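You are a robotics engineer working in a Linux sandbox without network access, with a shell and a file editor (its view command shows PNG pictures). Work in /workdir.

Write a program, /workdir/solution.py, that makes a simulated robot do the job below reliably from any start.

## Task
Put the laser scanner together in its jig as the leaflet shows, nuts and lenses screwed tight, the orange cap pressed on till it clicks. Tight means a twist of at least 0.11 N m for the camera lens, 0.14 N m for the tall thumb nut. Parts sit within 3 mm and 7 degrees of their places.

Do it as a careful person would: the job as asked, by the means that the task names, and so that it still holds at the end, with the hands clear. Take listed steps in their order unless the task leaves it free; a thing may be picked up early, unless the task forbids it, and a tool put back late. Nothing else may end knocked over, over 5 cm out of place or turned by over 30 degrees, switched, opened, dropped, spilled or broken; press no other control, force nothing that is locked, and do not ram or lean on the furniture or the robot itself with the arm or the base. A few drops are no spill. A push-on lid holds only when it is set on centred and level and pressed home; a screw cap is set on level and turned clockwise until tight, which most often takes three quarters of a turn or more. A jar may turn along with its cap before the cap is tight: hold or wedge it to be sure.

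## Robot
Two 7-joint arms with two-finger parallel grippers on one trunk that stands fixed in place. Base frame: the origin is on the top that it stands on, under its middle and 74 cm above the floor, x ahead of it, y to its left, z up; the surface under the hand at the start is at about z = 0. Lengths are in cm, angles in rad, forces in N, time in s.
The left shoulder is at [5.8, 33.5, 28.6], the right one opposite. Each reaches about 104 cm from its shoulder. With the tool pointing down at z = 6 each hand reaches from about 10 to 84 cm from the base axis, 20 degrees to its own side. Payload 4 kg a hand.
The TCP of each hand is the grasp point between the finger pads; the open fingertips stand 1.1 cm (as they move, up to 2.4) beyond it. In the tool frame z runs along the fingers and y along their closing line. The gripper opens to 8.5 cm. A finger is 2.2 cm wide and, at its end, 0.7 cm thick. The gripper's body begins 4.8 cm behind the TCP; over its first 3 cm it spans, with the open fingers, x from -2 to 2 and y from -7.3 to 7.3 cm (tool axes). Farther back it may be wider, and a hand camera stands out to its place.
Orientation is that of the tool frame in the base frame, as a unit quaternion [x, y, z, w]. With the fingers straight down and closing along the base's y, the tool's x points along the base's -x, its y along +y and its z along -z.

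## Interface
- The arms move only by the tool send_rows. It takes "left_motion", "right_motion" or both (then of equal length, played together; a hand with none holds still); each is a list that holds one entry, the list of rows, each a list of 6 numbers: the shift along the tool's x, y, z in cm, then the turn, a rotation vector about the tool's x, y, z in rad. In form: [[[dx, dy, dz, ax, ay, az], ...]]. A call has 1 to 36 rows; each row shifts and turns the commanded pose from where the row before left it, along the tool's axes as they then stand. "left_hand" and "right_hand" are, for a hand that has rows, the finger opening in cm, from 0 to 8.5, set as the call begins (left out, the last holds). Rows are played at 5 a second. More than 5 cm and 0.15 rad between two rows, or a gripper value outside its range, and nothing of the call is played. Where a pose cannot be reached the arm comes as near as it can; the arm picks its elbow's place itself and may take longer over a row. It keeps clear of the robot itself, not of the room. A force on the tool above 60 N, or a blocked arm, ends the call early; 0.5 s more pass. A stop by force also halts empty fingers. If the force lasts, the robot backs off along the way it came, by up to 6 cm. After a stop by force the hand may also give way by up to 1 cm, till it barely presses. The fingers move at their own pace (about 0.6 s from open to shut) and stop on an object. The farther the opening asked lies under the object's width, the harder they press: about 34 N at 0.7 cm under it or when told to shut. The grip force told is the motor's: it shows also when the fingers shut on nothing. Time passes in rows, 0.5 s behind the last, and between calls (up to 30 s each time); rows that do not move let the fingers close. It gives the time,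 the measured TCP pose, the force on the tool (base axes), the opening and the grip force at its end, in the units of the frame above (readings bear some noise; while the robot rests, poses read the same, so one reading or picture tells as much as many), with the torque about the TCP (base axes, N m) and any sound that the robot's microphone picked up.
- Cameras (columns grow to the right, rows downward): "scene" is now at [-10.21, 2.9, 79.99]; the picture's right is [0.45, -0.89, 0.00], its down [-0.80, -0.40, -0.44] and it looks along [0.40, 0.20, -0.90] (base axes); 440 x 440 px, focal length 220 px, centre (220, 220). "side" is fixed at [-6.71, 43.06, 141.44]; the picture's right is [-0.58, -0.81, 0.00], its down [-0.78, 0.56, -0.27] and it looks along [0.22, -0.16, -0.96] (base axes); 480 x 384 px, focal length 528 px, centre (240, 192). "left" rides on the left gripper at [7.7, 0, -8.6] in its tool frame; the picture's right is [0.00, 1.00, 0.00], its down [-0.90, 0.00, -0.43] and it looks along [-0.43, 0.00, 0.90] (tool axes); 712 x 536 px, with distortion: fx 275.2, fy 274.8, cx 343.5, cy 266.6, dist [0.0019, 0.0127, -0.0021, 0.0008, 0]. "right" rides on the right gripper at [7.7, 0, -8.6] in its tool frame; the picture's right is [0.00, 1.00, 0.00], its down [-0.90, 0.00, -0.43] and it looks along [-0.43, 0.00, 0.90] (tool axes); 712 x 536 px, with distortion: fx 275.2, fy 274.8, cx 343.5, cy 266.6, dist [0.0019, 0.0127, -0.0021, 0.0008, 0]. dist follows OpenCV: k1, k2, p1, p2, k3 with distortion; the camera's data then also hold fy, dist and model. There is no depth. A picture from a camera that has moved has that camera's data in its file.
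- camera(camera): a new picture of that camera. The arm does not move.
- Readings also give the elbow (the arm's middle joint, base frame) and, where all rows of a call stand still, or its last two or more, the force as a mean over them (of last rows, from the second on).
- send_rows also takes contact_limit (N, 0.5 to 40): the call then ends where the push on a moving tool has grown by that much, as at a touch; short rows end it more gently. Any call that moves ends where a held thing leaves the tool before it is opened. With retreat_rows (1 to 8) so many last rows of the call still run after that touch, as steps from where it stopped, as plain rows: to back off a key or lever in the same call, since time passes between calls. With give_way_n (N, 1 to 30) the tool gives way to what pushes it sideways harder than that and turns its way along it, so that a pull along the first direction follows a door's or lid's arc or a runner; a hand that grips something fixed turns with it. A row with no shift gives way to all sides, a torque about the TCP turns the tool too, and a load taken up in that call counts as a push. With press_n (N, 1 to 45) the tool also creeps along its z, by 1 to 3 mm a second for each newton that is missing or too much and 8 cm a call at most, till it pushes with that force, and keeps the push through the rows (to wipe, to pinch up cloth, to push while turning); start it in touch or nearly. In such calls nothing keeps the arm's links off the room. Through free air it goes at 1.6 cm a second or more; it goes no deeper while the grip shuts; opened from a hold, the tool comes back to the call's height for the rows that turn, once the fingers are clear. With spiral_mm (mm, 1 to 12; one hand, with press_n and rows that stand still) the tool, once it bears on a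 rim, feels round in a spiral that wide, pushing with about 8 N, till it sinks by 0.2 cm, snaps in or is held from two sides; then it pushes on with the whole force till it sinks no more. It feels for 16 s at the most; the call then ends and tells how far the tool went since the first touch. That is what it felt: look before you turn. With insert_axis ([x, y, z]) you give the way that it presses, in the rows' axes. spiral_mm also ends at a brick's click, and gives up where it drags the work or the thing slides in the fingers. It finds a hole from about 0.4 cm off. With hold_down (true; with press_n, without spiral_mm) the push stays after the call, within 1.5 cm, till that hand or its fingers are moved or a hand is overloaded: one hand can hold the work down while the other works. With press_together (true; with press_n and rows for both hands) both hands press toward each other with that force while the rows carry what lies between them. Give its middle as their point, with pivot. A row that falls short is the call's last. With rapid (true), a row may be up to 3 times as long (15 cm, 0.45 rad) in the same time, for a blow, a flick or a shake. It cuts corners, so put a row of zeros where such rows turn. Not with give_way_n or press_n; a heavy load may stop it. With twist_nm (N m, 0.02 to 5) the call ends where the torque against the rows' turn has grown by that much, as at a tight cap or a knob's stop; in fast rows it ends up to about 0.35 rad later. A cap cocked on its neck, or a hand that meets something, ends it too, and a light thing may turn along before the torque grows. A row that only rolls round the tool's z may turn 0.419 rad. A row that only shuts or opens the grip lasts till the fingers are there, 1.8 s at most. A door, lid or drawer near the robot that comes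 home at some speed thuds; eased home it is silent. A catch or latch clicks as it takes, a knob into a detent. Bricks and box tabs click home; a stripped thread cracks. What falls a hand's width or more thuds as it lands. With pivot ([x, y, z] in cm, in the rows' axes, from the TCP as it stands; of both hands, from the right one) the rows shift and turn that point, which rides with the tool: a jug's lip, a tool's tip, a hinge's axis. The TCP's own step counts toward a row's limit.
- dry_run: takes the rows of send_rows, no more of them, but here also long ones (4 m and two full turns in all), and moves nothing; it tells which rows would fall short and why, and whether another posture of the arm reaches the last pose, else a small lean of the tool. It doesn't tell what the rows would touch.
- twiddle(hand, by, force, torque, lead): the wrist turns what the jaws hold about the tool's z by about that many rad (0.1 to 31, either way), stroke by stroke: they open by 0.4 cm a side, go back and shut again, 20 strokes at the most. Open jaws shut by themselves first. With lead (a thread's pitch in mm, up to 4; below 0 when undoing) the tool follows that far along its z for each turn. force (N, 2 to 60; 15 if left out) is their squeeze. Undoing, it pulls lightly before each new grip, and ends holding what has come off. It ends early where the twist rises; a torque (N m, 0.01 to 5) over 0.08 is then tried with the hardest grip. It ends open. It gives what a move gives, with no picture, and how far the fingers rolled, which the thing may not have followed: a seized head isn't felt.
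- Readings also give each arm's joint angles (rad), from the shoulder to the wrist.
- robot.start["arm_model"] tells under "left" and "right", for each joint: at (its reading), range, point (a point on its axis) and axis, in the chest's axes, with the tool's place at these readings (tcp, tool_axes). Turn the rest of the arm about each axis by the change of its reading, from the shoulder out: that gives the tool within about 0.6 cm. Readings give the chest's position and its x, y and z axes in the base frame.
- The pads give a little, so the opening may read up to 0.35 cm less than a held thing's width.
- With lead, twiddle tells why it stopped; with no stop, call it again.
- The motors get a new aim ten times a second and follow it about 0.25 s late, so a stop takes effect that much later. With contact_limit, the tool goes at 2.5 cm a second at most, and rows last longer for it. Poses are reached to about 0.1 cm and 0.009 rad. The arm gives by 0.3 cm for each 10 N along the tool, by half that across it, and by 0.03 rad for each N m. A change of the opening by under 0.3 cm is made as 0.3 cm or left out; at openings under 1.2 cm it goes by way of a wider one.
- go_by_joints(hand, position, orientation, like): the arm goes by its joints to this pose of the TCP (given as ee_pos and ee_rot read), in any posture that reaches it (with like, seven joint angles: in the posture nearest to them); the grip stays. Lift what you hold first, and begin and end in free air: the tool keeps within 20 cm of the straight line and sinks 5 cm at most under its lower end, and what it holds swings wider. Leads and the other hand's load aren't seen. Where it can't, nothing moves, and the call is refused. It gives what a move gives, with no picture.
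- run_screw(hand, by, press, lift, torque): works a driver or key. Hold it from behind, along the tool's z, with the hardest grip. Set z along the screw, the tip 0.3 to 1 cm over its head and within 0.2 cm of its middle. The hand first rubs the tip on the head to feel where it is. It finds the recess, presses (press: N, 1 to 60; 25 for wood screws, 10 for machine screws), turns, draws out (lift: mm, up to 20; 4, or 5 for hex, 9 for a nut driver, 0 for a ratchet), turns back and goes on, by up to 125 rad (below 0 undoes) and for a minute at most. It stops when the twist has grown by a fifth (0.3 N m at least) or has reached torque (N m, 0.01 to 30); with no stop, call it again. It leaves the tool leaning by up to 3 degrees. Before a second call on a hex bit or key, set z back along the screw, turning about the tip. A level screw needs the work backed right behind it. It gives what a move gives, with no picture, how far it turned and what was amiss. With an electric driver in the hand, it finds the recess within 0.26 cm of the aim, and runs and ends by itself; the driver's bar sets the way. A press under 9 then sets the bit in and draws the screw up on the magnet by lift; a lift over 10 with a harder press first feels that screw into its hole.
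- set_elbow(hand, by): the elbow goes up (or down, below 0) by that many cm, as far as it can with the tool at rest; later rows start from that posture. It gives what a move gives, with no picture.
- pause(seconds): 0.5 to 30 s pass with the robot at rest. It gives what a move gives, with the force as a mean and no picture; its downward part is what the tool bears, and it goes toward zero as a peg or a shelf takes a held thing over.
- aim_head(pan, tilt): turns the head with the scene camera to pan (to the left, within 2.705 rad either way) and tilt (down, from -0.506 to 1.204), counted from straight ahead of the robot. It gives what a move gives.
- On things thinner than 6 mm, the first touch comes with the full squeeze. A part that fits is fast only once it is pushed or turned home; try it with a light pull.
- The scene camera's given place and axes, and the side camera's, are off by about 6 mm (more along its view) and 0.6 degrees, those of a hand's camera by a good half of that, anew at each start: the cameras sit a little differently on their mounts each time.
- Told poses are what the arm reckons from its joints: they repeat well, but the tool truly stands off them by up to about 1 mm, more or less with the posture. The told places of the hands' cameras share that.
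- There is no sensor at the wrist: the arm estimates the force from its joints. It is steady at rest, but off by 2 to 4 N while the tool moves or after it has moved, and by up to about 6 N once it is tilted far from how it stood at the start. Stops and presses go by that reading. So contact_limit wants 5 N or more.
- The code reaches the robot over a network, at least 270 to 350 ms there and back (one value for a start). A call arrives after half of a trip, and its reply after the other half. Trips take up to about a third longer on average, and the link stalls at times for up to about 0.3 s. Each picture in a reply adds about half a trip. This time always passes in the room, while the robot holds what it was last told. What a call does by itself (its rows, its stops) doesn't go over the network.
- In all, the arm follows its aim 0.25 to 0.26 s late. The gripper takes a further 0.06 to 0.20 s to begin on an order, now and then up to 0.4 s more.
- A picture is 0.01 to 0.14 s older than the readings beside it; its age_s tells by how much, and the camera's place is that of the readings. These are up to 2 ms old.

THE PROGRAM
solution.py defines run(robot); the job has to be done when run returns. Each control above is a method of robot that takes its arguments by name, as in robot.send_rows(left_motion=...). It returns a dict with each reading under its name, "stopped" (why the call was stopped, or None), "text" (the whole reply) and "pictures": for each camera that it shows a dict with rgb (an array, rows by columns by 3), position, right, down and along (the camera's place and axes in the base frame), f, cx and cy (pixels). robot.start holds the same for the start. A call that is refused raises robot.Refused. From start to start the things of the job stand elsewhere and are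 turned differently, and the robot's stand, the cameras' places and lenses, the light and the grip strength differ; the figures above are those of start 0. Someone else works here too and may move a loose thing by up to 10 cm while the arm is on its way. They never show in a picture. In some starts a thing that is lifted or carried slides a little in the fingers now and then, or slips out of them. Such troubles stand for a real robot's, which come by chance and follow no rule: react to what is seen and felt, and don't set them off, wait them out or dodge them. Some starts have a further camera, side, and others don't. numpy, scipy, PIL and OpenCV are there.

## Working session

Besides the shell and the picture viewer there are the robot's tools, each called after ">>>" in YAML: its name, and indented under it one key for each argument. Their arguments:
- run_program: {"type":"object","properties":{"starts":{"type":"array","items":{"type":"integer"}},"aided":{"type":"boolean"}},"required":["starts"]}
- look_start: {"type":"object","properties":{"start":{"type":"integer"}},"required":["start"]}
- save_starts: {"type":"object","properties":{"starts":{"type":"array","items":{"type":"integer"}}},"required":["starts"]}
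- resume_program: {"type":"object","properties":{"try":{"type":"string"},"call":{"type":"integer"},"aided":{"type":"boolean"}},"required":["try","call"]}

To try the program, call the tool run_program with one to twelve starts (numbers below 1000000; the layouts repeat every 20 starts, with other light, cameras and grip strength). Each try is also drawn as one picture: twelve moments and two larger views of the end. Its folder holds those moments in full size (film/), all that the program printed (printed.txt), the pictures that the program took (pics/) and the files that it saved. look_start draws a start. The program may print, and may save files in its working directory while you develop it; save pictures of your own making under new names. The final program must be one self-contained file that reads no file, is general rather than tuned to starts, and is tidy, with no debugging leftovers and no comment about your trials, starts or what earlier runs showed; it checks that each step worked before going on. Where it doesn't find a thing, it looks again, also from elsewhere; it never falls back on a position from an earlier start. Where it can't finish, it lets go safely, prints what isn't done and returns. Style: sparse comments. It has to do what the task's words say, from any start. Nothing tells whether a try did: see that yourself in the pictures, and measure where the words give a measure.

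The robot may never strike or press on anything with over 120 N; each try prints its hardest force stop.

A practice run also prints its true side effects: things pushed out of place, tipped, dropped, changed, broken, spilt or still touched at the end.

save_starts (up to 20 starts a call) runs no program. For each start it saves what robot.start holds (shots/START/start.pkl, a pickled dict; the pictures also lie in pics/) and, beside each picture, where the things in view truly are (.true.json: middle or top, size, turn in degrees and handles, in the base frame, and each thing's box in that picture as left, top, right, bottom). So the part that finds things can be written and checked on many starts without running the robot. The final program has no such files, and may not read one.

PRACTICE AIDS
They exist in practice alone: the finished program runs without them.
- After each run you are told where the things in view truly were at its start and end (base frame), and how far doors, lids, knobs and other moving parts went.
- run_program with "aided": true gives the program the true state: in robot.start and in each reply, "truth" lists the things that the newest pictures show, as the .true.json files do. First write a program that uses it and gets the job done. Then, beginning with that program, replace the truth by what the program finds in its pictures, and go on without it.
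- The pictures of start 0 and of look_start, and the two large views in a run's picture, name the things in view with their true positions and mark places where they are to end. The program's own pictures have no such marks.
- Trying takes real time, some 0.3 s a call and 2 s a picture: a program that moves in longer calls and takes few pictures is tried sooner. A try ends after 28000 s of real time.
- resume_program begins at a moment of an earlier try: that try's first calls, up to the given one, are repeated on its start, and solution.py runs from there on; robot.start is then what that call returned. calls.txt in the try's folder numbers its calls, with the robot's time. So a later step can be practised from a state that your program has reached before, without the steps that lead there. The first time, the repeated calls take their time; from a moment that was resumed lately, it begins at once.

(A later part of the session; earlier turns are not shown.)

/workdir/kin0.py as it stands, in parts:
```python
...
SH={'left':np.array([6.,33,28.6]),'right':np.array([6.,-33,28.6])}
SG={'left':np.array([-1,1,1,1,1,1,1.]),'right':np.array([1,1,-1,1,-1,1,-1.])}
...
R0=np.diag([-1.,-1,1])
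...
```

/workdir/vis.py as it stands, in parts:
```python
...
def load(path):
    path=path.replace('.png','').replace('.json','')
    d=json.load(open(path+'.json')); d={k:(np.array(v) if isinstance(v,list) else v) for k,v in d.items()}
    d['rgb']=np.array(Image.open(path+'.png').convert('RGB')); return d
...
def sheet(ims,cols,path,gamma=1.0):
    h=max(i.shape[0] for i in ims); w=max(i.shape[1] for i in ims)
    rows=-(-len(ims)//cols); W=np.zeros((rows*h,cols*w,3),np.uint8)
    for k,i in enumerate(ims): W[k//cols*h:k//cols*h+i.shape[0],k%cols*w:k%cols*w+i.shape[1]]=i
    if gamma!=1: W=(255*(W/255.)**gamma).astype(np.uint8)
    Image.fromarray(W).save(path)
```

View /workdir/v/a.png

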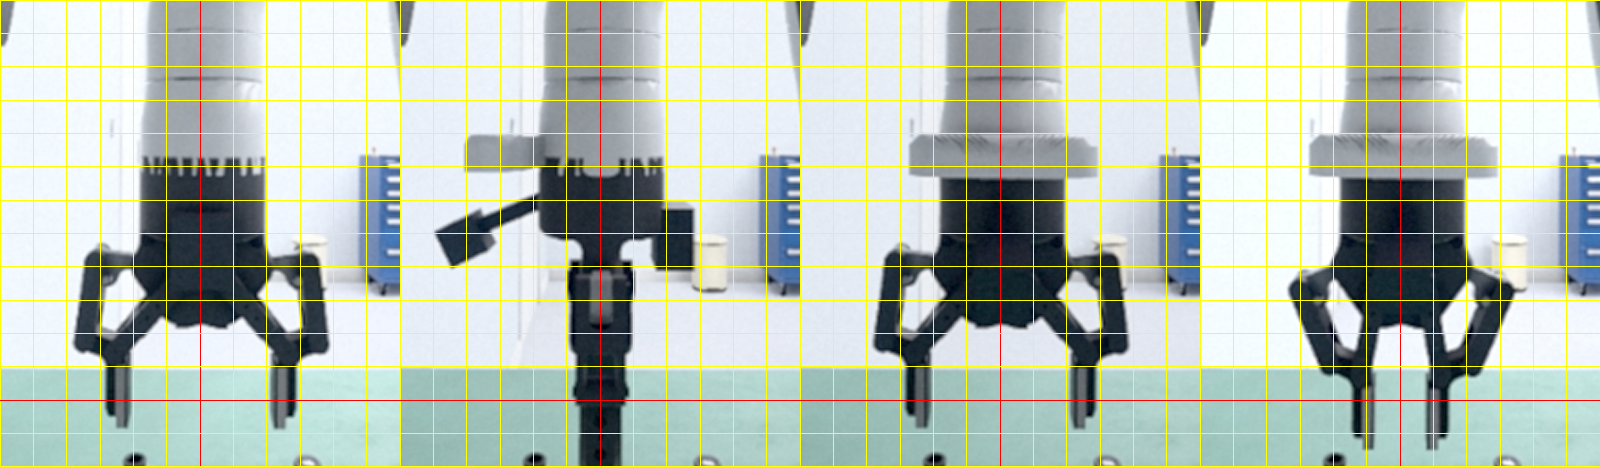

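```bash
cd /workdir
cat > t1.py <<'EOF'
import pickle
from kin0 import *
np.set_printoptions(precision=2,suppress=True,linewidth=150)
PT=np.array([[0,0,-12.83],[0,.538,0],[0,1.175,21.04],[0,.535,42.08],[0,-.102,62.92],[0,-.12,73.515],[0,-.137,90.26],[0,-.137,104.465]])
def fkx(h,q):
    sg=1 if h=='left' else -1
    P=PT*[1,sg,1]; R=np.eye(3); o=SH[h]+P[0]; O=[];A=[]
    for i in range(7):
        O.append(o);A.append(R[:,2-i%2]*SG[h][i])
        R=R@(ry if i%2 else rz)(q[i]*SG[h][i]); o=o+R@(P[i+1]-P[i])
    O=np.array(O);A=np.array(A)
    return o,R@R0,np.r_[np.cross(A,o-O).T/100,A.T]
log=pickle.load(open('runs/006_start18/log.pkl','rb'))
for k in (0,0.02,):
  E=[]
  for h,q0,P,RR,q1 in log:
    q=q0.copy()
    for p,R in zip(P,RR):
        for it in range(3):
            o,Q,J=fkx(h,q); e=np.r_[(p-o)/100,Rot.from_matrix(R@Q.T).as_rotvec()]
            Jp=np.linalg.pinv(J); q=q+Jp@e+(np.eye(7)-Jp@J)@(-k*q*[0,0,1,0,0,0,0])
    E.append(q-q1)
  print(k,np.array(E)[:,2])
EOF
python3 t1.py
```

```text
0 [-0.04  0.02  0.01 -0.03  0.01 -0.01  0.   -0.04  0.    0.02 -0.01  0.02  0.01 -0.01]
0.02 [ 0.17  0.19 -0.01 -0.03 -0.02  0.04 -0.   -0.09  0.06 -0.06 -0.11  0.05  0.08 -0.  ]
```

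```bash
cd /workdir
python3 -c "
from vis import *
from base import *
import pickle
np.set_printoptions(precision=3,suppress=True,linewidth=150)
fs=sorted(glob.glob('runs/003_start3/pics/0[0-9][0-9]_left.png'))[1:]
up=np.array([13.5,0,26.5]);up/=np.linalg.norm(up);o=np.array([53.6,1.6,0]);al=np.array([up[2],0,-up[0]]);k=0
for v,ys in((25,(14,0,-14)),(17.5,(-14,0,14)),(10,(14,0,-14))):
    for y in ys:
        p=load(fs[k]);k+=1; print(p['position']-(o+up*v+[0,y,0]-al*15.5),p['along']-al)
for s in range(0,8):
    st=pickle.load(open(f'shots/{s}/start.pkl','rb'))
    for h in('left','right'):
        p=st['pictures'][h];R=Rot.from_quat(st[h+'_ee_rot']).as_matrix()
        print(s,h,R.T@(p['position']-st[h+'_ee_pos']),R.T@p['along'],p['f'],p['cx'],p['cy'],p['dist'],p['rgb'].shape)
"
```

```text
[ 0.113 -0.05   0.028] [-0.001  0.    -0.002]
[ 0.103 -0.08   0.058] [-0.001  0.001 -0.002]
[ 0.033 -0.08   0.068] [-0.001  0.001 -0.001]
[ 0.077 -0.01   0.031] [-0.001  0.    -0.001]
[ 0.067 -0.07   0.001] [-0.001  0.    -0.001]
[ 0.097 -0.05   0.041] [-0.001  0.001 -0.002]
[ 0.102 -0.09   0.014] [-0.001  0.001 -0.002]
[ 0.082 -0.08  -0.016] [-0.001  0.001 -0.002]
[ 0.072 -0.03  -0.006] [-0.001  0.001 -0.002]
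0 left [ 7.7  -0.13 -8.58] [-0.431 -0.     0.902] 275.2 343.5 266.6 [ 0.002  0.013 -0.002  0.001  0.   ] (536, 712, 3)
0 right [ 7.7   -0.095 -8.64 ] [-0.431  0.     0.902] 275.2 343.5 266.6 [ 0.002  0.013 -0.002  0.001  0.   ] (536, 712, 3)
1 left [ 7.75 -0.11 -8.56] [-0.43  -0.002  0.903] 275.2 343.5 266.6 [ 0.002  0.013 -0.002  0.001  0.   ] (536, 712, 3)
1 right [ 7.75 -0.08 -8.64] [-0.429 -0.001  0.903] 275.2 343.5 266.6 [ 0.002  0.013 -0.002  0.001  0.   ] (536, 712, 3)
2 left [ 7.81  0.05 -8.57] [-0.43   0.     0.903] 275.2 343.5 266.6 [ 0.002  0.013 -0.002  0.001  0.   ] (536, 712, 3)
2 right [ 7.74   0.057 -8.63 ] [-0.431  0.     0.903] 275.2 343.5 266.6 [ 0.002  0.013 -0.002  0.001  0.   ] (536, 712, 3)
3 left [ 7.6   -0.035 -8.6  ] [-0.431 -0.     0.902] 275.2 343.5 266.6 [ 0.002  0.013 -0.002  0.001  0.   ] (536, 712, 3)
3 right [ 7.643 -0.022 -8.615] [-0.431 -0.     0.902] 275.2 343.5 266.6 [ 0.002  0.013 -0.002  0.001  0.   ] (536, 712, 3)
4 left [ 7.71 -0.12 -8.59] [-0.432 -0.     0.902] 275.2 343.5 266.6 [ 0.002  0.013 -0.002  0.001  0.   ] (536, 712, 3)
4 right [ 7.71 -0.04 -8.64] [-0.431 -0.001  0.902] 275.2 343.5 266.6 [ 0.002  0.013 -0.002  0.001  0.   ] (536, 712, 3)
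5 left [ 7.847  0.036 -8.564] [-0.432  0.     0.902] 275.2 343.5 266.6 [ 0.002  0.013 -0.002  0.001  0.   ] (536, 712, 3)
5 right [ 7.77  0.02 -8.63] [-0.431  0.001  0.902] 275.2 343.5 266.6 [ 0.002  0.013 -0.002  0.001  0.   ] (536, 712, 3)
6 left [ 7.6   -0.035 -8.57 ] [-0.43  -0.     0.903] 275.2 343.5 266.6 [ 0.002  0.013 -0.002  0.001  0.   ] (536, 712, 3)
6 right [ 7.613 -0.03  -8.635] [-0.429  0.     0.903] 275.2 343.5 266.6 [ 0.002  0.013 -0.002  0.001  0.   ] (536, 712, 3)
7 left [ 7.76  0.15 -8.55] [-0.43   0.001  0.903] 275.2 343.5 266.6 [ 0.002  0.013 -0.002  0.001  0.   ] (536, 712, 3)
7 right [ 7.723  0.09  -8.635] [-0.429  0.     0.903] 275.2 343.5 266.6 [ 0.002  0.013 -0.002  0.001  0.   ] (536, 712, 3)
```

```bash
cd /workdir
mkdir -p src; cat > src/a_geometry.py <<'EOF'
"""Assemble the laser scanner in its jig. Lengths are in cm, poses are 4x4 matrices."""
import cv2
import numpy as np
from scipy.spatial.transform import Rotation

PI = np.pi
UP = np.array([0.0, 0.0, 1.0])
RNG = np.random.default_rng(0)
cv2.setNumThreads(1)


class Setback(Exception):
    """A step did not come off and may be tried afresh."""


# ---------------------------------------------------------------- geometry

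def norm(v):
    return np.linalg.norm(v, axis=-1)


def unit(v):
    v = np.asarray(v, float)
    return v / np.maximum(norm(v), 1e-9)[..., None]


def wrap(angle):
    return (angle + PI) % (2 * PI) - PI


def pose(R=None, p=(0, 0, 0)):
    R, p = np.eye(3) if R is None else R, np.asarray(p, float)
    T = np.zeros(np.broadcast_shapes(R.shape[:-2], p.shape[:-1]) + (4, 4))
    T[..., :3, :3], T[..., :3, 3], T[..., 3, 3] = R, p, 1
    return T


def shift(x=0.0, y=0.0, z=0.0):
    return pose(p=np.stack(np.broadcast_arrays(x, y, z), -1))


def turn(axis, angle):
    angle = np.asarray(angle, float)
    i, j = (("xyz".index(axis) + k) % 3 for k in (1, 2))
    T = np.tile(np.eye(4), angle.shape + (1, 1))
    T[..., i, i] = T[..., j, j] = np.cos(angle)
    T[..., j, i], T[..., i, j] = np.sin(angle), -np.sin(angle)
    return T


def inv(T):
    R = np.swapaxes(T[..., :3, :3], -1, -2)
    return pose(R, -(R @ T[..., :3, 3:])[..., 0])


def apply(T, points):
    return points @ np.swapaxes(T[..., :3, :3], -1, -2) + T[..., None, :3, 3]


def rotation(vector):
    return Rotation.from_rotvec(vector).as_matrix()


def rotvec(R):
    return Rotation.from_matrix(R[..., :3, :3]).as_rotvec()


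def nudge(T, step):
    """Shift T by step[:3] and turn it about its own origin by step[3:], in base axes."""
    return pose(rotation(step[..., 3:]) @ T[..., :3, :3], T[..., :3, 3] + step[..., :3])


def raised(T, height):
    return shift(z=height) @ T


def gap(A, B):
    """Distance and angle between two poses."""
    trace = np.sum(A[..., :3, :3] * B[..., :3, :3], (-1, -2))
    return norm(A[..., :3, 3] - B[..., :3, 3]), np.arccos(np.clip((trace - 1) / 2, -1, 1))


def yaw_of(T):
    return np.arctan2(T[..., 1, 0], T[..., 0, 0])


def tilt_of(T):
    return np.arccos(np.clip(T[..., 2, 2], -1, 1))


def flat(x, y, z, yaw):
    return shift(x, y, z) @ turn("z", yaw)


def line(A, B, step=4.0, angle=0.13):
    """Poses on the straight way from A (left out) to B."""
    way = np.r_[B[:3, 3] - A[:3, 3], rotvec(B @ inv(A))]
    n = int(max(norm(way[:3]) / step, norm(way[3:]) / angle)) + 1
    return nudge(A, np.arange(1, n + 1)[:, None] / n * way)


def grid(*axes):
    return [a.ravel() for a in np.meshgrid(*axes, indexing="ij")]


EOF
cat > src/b_arm.py <<'EOF'
# ---------------------------------------------------------------- arms

SIDES = {"left": 1, "right": -1}
UPPER_ARM, FOREARM, HAND = 42.08, 31.435, 30.95
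JOINT_SIGNS = {"left": np.array([-1, 1, 1, 1, 1, 1, 1]), "right": np.array([1, 1, -1, 1, -1, 1, -1])}
JOINT_LIMITS = np.array([3.054, 2.199, 3.054, 2.53, 3.054, 2.042, 3.054])
LINKS = np.array([[0, 0.54, 0], [0, 0.635, 21.04], [0, -0.64, 21.04], [0, -0.635, 20.84],
                  [0, -0.02, 10.595], [0, -0.015, 16.745], [0, 0, 14.205]])
FLANGE = turn("z", PI)
DOWN = turn("y", PI)
MOUNT = shift(7.7, 0, -8.6) @ turn("y", -0.4451) @ turn("z", PI / 2)


def shoulder(side):
    return np.array([6.0, 33.0 * SIDES[side], 28.6])


def forward(side, q):
    """The frames of the seven joints and of the tool, along the first axis."""
    q = np.asarray(q) * JOINT_SIGNS[side]
    frames = [pose(p=np.broadcast_to(shoulder(side), q.shape[:-1] + (3,)))]
    for i, link in enumerate(LINKS * [1, SIDES[side], 1]):
        frames.append(frames[-1] @ turn("zy"[i % 2], q[..., i]) @ pose(p=link))
    frames[-1] = frames[-1] @ FLANGE
    return np.array(frames)


def inverse(side, T, swivel):
    """Joint angles for tool poses, with the elbow swung from straight up by swivel."""
    wrist = T[..., :3, 3] - HAND * T[..., :3, 2] - shoulder(side)
    cosine = (norm(wrist) ** 2 - UPPER_ARM ** 2 - FOREARM ** 2) / (2 * UPPER_ARM * FOREARM)
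    bend = np.arccos(np.clip(cosine, -1, 1))
    lift = np.arctan2(FOREARM * np.sin(bend), UPPER_ARM + FOREARM * np.cos(bend))[..., None]
    across = unit(np.cross(UP, wrist))
    out = np.cos(swivel) * np.cross(unit(wrist), across) + np.sin(swivel) * across
    upper = np.cos(lift) * unit(wrist) + np.sin(lift) * out
    sign = np.where(np.sum(upper[..., :2] * wrist[..., :2], -1) < 0, -1, 1)
    q1, q2 = np.arctan2(sign * upper[..., 1], sign * upper[..., 0]), sign * np.arccos(upper[..., 2])
    A = turn("z", q1) @ turn("y", q2)
    fore = (inv(A)[..., :3, :3] @ (wrist - UPPER_ARM * upper)[..., None])[..., 0]
    q3 = np.arctan2(fore[..., 1], fore[..., 0])
    M = inv(A @ turn("z", q3) @ turn("y", bend)) @ T @ FLANGE
    sign = np.where(M[..., 0, 2] < 0, -1, 1)
    q = [q1, q2, q3, bend, np.arctan2(sign * M[..., 1, 2], sign * M[..., 0, 2]), sign * tilt_of(M),
         np.arctan2(sign * M[..., 2, 1], -sign * M[..., 2, 0])]
    return np.stack(q, -1) * JOINT_SIGNS[side]


def slack(q):
    """How far postures are from the joints' ends; negative where they won't do."""
    margins = JOINT_LIMITS - np.abs(q) - [0.1, 0.1, 0.1, 0.015, 0.1, 0.1, 0.1]
    return np.minimum((margins * [1, 1, 1, 4, 1, 1, 1]).min(-1), q[..., 3] - 0.3)


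def follow(side, q, path):
    """The postures that the arm takes along a path of rows: it moves its joints least."""
    postures = []
    for T in path:
        for _ in range(2):
            frames = forward(side, q)
            axes = np.array([frames[i, :3, 2 - i % 2] for i in range(7)]) * JOINT_SIGNS[side][:, None]
            J = np.r_[np.cross(axes, frames[7, :3, 3] - frames[:7, :3, 3]).T / 100, axes.T]
            error = np.r_[(T - frames[7])[:3, 3] / 100, rotvec(T @ inv(frames[7]))]
            q = q + J.T @ np.linalg.solve(J @ J.T + 1e-5 * np.eye(6), error)
        postures.append(q)
    return np.array(postures)


def limbs(side, q):
    """Points along the arm, from its shoulder to the back of the gripper."""
    joints = np.moveaxis(forward(side, q)[[1, 3, 5, 6], ..., :3, 3], 0, -2)
    weights = np.array([np.interp(np.r_[0:1:6j, 1.2:2:5j, 2.33:3:3j], range(4), row) for row in np.eye(4)])
    return weights.T @ joints


EOF
cat > build.py <<'EOF'
import sys,glob
src=''.join(open(f).read() for f in sorted(glob.glob('/workdir/src/*.py')))
open('/workdir/lib.py','w').write(src)
if len(sys.argv)>1:
    extra=''.join('\n'+open(f).read() for f in sys.argv[1:] if f!='final')
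    open('/workdir/solution.py','w').write(src.rstrip('\n')+'\n'+extra)
EOF
cat > dev_survey.py <<'EOF'
import json,pickle
np.set_printoptions(precision=2,suppress=True,linewidth=150)
def run(robot):
    T=robot.start['truth']; last=[robot.start]; shots=[]
    def meas(h): return pose(Rotation.from_quat(last[0][h+'_ee_rot']).as_matrix(),last[0][h+'_ee_pos'])
    cmd={h:meas(h) for h in SIDES}
    def play(h,path,**kw):
        P=np.r_[cmd[h][None],path]; D=inv(P[:-1])@P[1:]
        rows=np.c_[D[:,:3,3],rotvec(D)].tolist()
        for i in range(0,len(rows),36): last[0]=robot.send_rows(**{h+'_motion':[rows[i:i+36]]},**kw)
        cmd[h]=path[-1]
        g=gap(meas(h),cmd[h])
        if g[0]>0.3 or g[1]>0.02 or last[0]['stopped']: print('miss',h,g,last[0]['stopped']); cmd[h]=meas(h)
    def travel(h,G):
        q0=np.array(last[0][h+'_joint angles']); q1=inverse(h,G,0.)
        if slack(q1)<0: return False
        s=np.linspace(0,1,60); P=forward(h,q0+s[:,None]*(q1-q0))[7]
        P[:,:3,3]+=(1-s[:,None])*(cmd[h]-P[0])[:3,3]+s[:,None]*(G-P[-1])[:3,3]
        d,a=gap(P[:-1],P[1:]); c=np.r_[0,np.cumsum(np.maximum(d/4,a/0.125))]
        n=int(c[-1])+1; u=np.interp(np.linspace(0,c[-1],n+1)[1:],c,s)
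        Q=forward(h,q0+u[:,None]*(q1-q0))[7]
        Q[:,:3,3]=np.array([np.interp(u,s,P[:,k,3]) for k in range(3)]).T; Q[-1]=G
        qs=follow(h,q0,Q); dev=norm(limbs(h,qs[-1])[5]-limbs(h,q1)[5])
        if slack(qs[len(qs)//3:]).min()<-0.05 or dev>14:
            last[0]=robot.go_by_joints(hand=h,position=G[:3,3].tolist(),orientation=Rotation.from_matrix(G[:3,:3]).as_quat().tolist(),like=q1.tolist()); cmd[h]=G
            log.write(f'byjoints {dev:.1f}\n')
        else:
            play(h,Q); log.write(f'{h} {n} {dev:.1f} {qs[-1]-last[0][h+"_joint angles"]}\n')
        return True
    log=open('log.txt','w')
    def pic(h,tag):
        r=robot.camera(camera=h); p=r['pictures'][h]
        shots.append(dict(side=h,tag=tag,cmd=cmd[h],meas=meas(h),q=last[0][h+'_joint angles'],truth=r['truth']))
    def view(h,aim,dist,yaws,tag,off=0.3):
        for yaw in yaws:
            for lean in (0,0.2,-0.2,0.4):
              for side in (0,0.2,-0.2,0.4,-0.4):
                R=turn('z',yaw)@DOWN@turn('y',lean)@turn('x',side)
                G=pose(R[:3,:3],np.array(aim,float)-R[:3,:3]@(MOUNT[:3,3]+dist*np.array([-np.sin(off),0,np.cos(off)])))
                if travel(h,G): pic(h,tag); return
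    p=robot.start['pictures']['scene']
    X,Y=np.meshgrid(np.arange(-25,95.),np.arange(-90,115.),indexing='ij')
    D=np.stack([X,Y,0*X],-1)-p['position']; z=D@p['along']
    im=cv2.remap(p['rgb'],np.float32(D@p['right']/z*p['f']+p['cx']),np.float32(D@p['down']/z*p['f']+p['cy']),1).astype(float)+1
    m=cv2.morphologyEx(np.uint8((im[...,1]/im[...,0]>1.2)&(im[...,1]>im[...,2])&(im[...,1]>50)),cv2.MORPH_OPEN,np.ones((3,3)))>0
    xf=np.percentile(X[m],99.7); yr,yl=np.percentile(Y[m],[0.3,99.7])
    print('table',xf,yr,yl)
    jig=[t for t in T if t['name']=='assembly jig'][0]['centre']
    for h in SIDES:
        if cmd[h][2,3]<30: play(h,line(cmd[h],raised(cmd[h],30-cmd[h][2,3])))
    park={'left':flat(min(36,xf-30),yl-20,25,PI+0.3)@DOWN,'right':flat(34,min(yr+12,-42),25,PI)@DOWN}
    ys=np.linspace(yr+22,yl-22,8); xm=xf-38
    for h,order in(('left',[4,5,6,7]),('right',[3,2,1,0])):
        if h=='left': travel('right',park['right'])
        az=np.arctan2(*(np.array(jig)-shoulder(h))[[1,0]])+PI
        for d in (-1.6,0,1.6): view(h,jig,25,[az+d*SIDES[h]],'jig')
        for i in order:
            view(h,[xm+(7 if i%2 else -7),ys[i],0],33,[PI+SIDES[h]*PI/2,PI],'survey',0.2)
        if h=='right':
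            for t in T:
                if t['name'] in('camera module','camera lens','laser module','tall thumb nut','laser window cap','lamp ring') and (t['tilt']>3 or RNG.random()<0.3):
                    az=np.arctan2(*(np.array(t['centre'])-shoulder(h))[[1,0]])+PI
                    view(h,t['centre'],19,[az,az+1,az-1],'close',0.4)
                    play(h,line(cmd[h],cmd[h]@shift(2,5,0))); pic(h,'close')
        else:
            for t in T:
                if t['name'] in('back shell','flat battery','circuit card'):
                    az=np.arctan2(*(np.array(t['centre'])-shoulder(h))[[1,0]])+PI
                    view(h,t['centre'],21,[az,az+1,az-1],'close',0.4)
                    play(h,line(cmd[h],cmd[h]@shift(2,5,0))); pic(h,'close')
        play(h,line(cmd[h],raised(cmd[h],25-cmd[h][2,3])))
        travel(h,park[h])
    pickle.dump(dict(shots=shots,truth=T,table=(xf,yr,yl)),open('shots.pkl','wb')); log.close()
EOF
python3 build.py dev_survey.py; python3 -c "
from lib import *
import pickle
s=pickle.load(open('shots/0/start.pkl','rb'))
for h in SIDES:
    q=np.array(s[h+'_joint angles']);T=forward(h,q)[7];print(T.round(2)[:3].ravel(),s[h+'_ee_pos']);print(inverse(h,T,0.).round(2),q, forward(h,inverse(h,T,0.3))[7].round(2)[:3].ravel())
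print(MOUNT.round(3))
"
```

```text
[-1.   -0.    0.   43.83 -0.    1.    0.   58.66 -0.    0.   -1.   28.64] [43.87, 58.63, 28.58]
[-0.6   0.37  0.    1.46 -0.    1.31 -2.55] [-0.349  0.38   0.367  1.471 -0.138  1.316 -2.416] [-1.   -0.    0.   43.36 -0.    1.    0.   58.12 -0.    0.   -1.   28.95]
[-1.    0.    0.   37.65  0.    1.    0.   -0.37 -0.    0.   -1.   25.78] [37.64, -0.44, 25.68]
[ 0.8   0.39  0.    1.54 -0.    1.22  2.34] [ 0.791  0.387 -0.009  1.536  0.003  1.216  2.34 ] [-1.    0.    0.   38.    0.    1.    0.    0.24 -0.    0.   -1.   25.46]
[[ 0.    -0.903 -0.431  7.7  ]
 [ 1.     0.     0.     0.   ]
 [ 0.    -0.431  0.903 -8.6  ]
 [ 0.     0.     0.     1.   ]]
```

>>> run_program:
  starts: [0,6]
  aided: true

```text
start 0: the program ran to its end; ended at 126 s after 80 calls; force stops 0; side effects: none; picture: runs/007_start0/film.png
truly, at the start (base frame, cm): assembly jig middle [33.2, 23.1, 1.2], turned -22.0 degrees; back shell middle [43.0, 59.4, 4.1], turned -81.0 degrees; flat battery middle [25.1, 64.9, 2.1], turned 103.0 degrees; circuit card middle [25.6, 50.8, 2.1], turned -81.0 degrees; front cover middle [33.6, 57.7, 1.9], turned -81.0 degrees; laser module middle [30.7, 12.5, 0.9], turned -2.0 degrees; camera module middle [47.2, 9.3, 2.9], turned -153.0 degrees; lamp ring middle [50.0, -9.9, 1.1], turned -108.0 degrees; camera module middle [31.9, -17.4, 1.5], turned -66.0 degrees; lamp ring middle [24.6, -15.0, 1.0], turned -168.0 degrees; camera lens middle [25.0, 9.1, 2.5], turned -143.0 degrees; tall thumb nut middle [17.7, -3.9, 1.2], turned -13.0 degrees; camera lens middle [40.0, 9.2, 2.5], turned 2.0 degrees; tall thumb nut middle [41.6, -1.2, 2.0], turned -176.0 degrees; laser window cap middle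 [32.6, -8.3, 1.5], turned -23.0 degrees; optics parts board middle [36.4, -2.0, 1.0], turned -90.0 degrees
truly, at the end (base frame, cm): assembly jig middle [33.2, 23.1, 1.2], turned -22.0 degrees; back shell middle [43.0, 59.4, 4.1], turned -81.0 degrees; flat battery middle [25.1, 64.9, 2.1], turned 103.0 degrees; circuit card middle [25.6, 50.8, 2.1], turned -81.0 degrees; front cover middle [33.6, 57.7, 1.9], turned -81.0 degrees; laser module middle [30.7, 12.5, 0.9], turned -2.0 degrees; camera module middle [47.2, 9.3, 2.9], turned -153.0 degrees; lamp ring middle [50.0, -9.9, 1.1], turned -108.0 degrees; camera module middle [31.9, -17.4, 1.5], turned -66.0 degrees; lamp ring middle [24.6, -15.0, 1.0], turned -168.0 degrees; camera lens middle [25.0, 9.1, 2.5], turned -143.0 degrees; tall thumb nut middle [17.7, -3.9, 1.2], turned -13.0 degrees; camera lens middle [40.0, 9.2, 2.5], turned 2.0 degrees; tall thumb nut middle [41.6, -1.2, 2.0], turned -176.0 degrees; laser window cap middle [32.6, -8.3, 1.5], turned -23.0 degrees; casing parts board middle [34.6, 57.9, 0.8], turned -81.0 degrees
table 74.0 -42.0 93.0

start 6: the program ran to its end; ended at 112 s after 69 calls; force stops 0; side effects: none; picture: runs/007_start6/film.png
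truly, at the start (base frame, cm): assembly jig middle [34.4, 2.6, 1.2], turned -24.0 degrees; back shell middle [47.1, 44.2, 3.9], turned 71.0 degrees; flat battery middle [20.2, 45.1, 0.5], turned -110.0 degrees; circuit card middle [23.3, 34.9, 2.1], turned -104.0 degrees; front cover middle [31.2, 38.3, 1.9], turned -90.0 degrees; laser module middle [45.2, -33.6, 2.9], turned -60.0 degrees; camera module middle [24.4, -27.9, 2.9], turned 146.0 degrees; lamp ring middle [38.4, -14.5, 1.3], turned -90.0 degrees; camera module middle [50.7, -30.8, 2.5], turned -75.0 degrees; lamp ring middle [34.7, -31.1, 1.3], turned 113.0 degrees; camera lens middle [18.8, -10.9, 1.4], turned 89.0 degrees; tall thumb nut middle [27.2, -40.9, 1.1], turned -141.0 degrees; camera lens middle [27.4, -19.1, 2.5], turned -39.0 degrees; tall thumb nut middle [34.3, -23.2, 2.0], turned 44.0 degrees; laser window cap middle [47.9, -21.1, 1.5], turned -168.0 degrees; laser scanner leaflet middle [62.1, 3.9, 13.3], turned -90.0 degrees
truly, at the end (base frame, cm): assembly jig middle [34.4, 2.6, 1.2], turned -24.0 degrees; back shell middle [47.1, 44.2, 3.9], turned 71.0 degrees; flat battery middle [20.2, 45.1, 0.5], turned -110.0 degrees; circuit card middle [23.3, 34.9, 2.1], turned -104.0 degrees; front cover middle [31.2, 38.3, 1.9], turned -90.0 degrees; laser module middle [45.2, -33.6, 2.9], turned -60.0 degrees; camera module middle [24.4, -27.9, 2.9], turned 146.0 degrees; lamp ring middle [38.4, -14.5, 1.3], turned -90.0 degrees; camera module middle [50.7, -30.8, 2.5], turned -75.0 degrees; lamp ring middle [34.7, -31.1, 1.3], turned 113.0 degrees; camera lens middle [18.8, -10.9, 1.4], turned 89.0 degrees; tall thumb nut middle [27.2, -40.9, 1.1], turned -141.0 degrees; camera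 lens middle [27.4, -19.1, 2.5], turned -39.0 degrees; tall thumb nut middle [34.3, -23.2, 2.0], turned 44.0 degrees; laser window cap middle [47.9, -21.1, 1.5], turned -168.0 degrees; casing parts board middle [34.4, 38.0, 0.8], turned -104.0 degrees
table 74.0 -62.0 73.0
```

```bash
cd /workdir; grep -c . runs/007_start0/log.txt; grep -h byj runs/007_start*/log.txt; python3 -c "
from vis import *
fs=sorted(glob.glob('runs/007_start6/pics/0[0-9][0-9]_*.png'))[4:]
print(len(fs))
ims=[cv2.resize(load(f)['rgb'],None,fx=0.45,fy=0.45,interpolation=cv2.INTER_AREA) for f in fs[:25]]
sheet(ims,5,'v/a.png')"
```

```text
28
byjoints 16.7
byjoints 15.0
32
```

View /workdir/v/a.png

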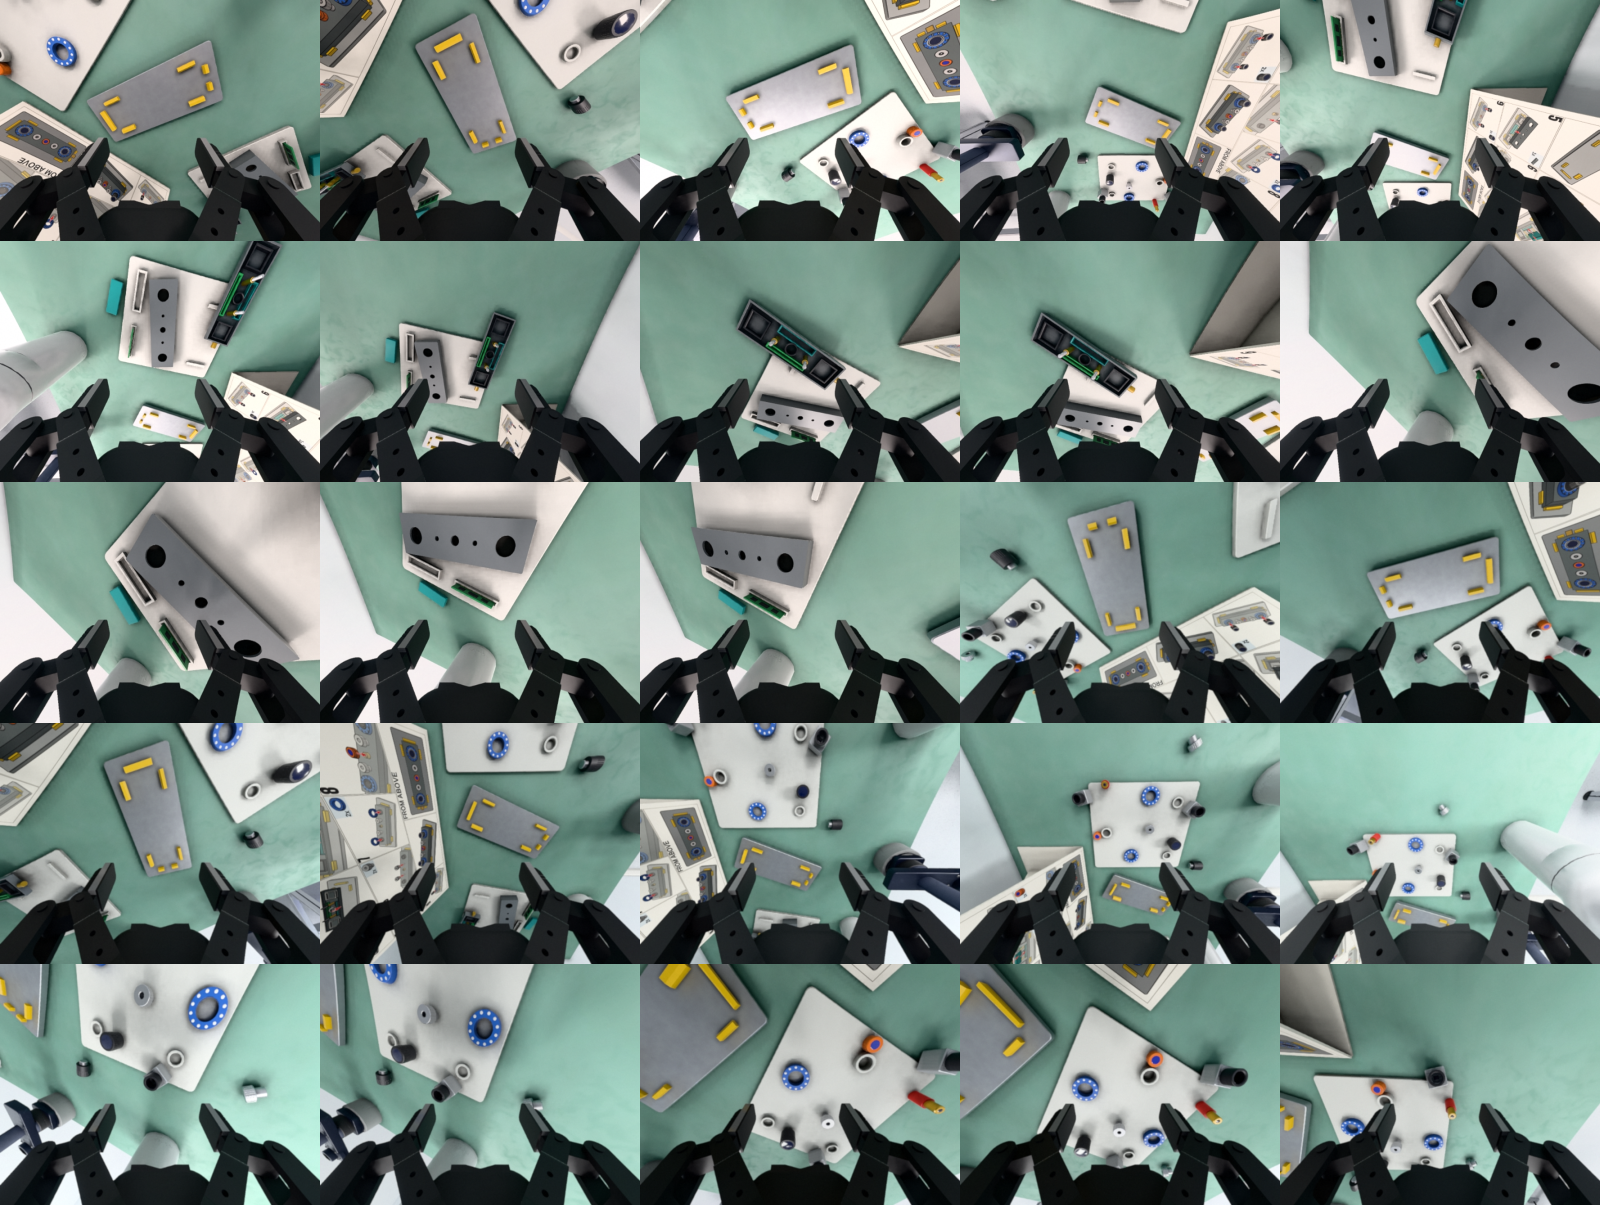

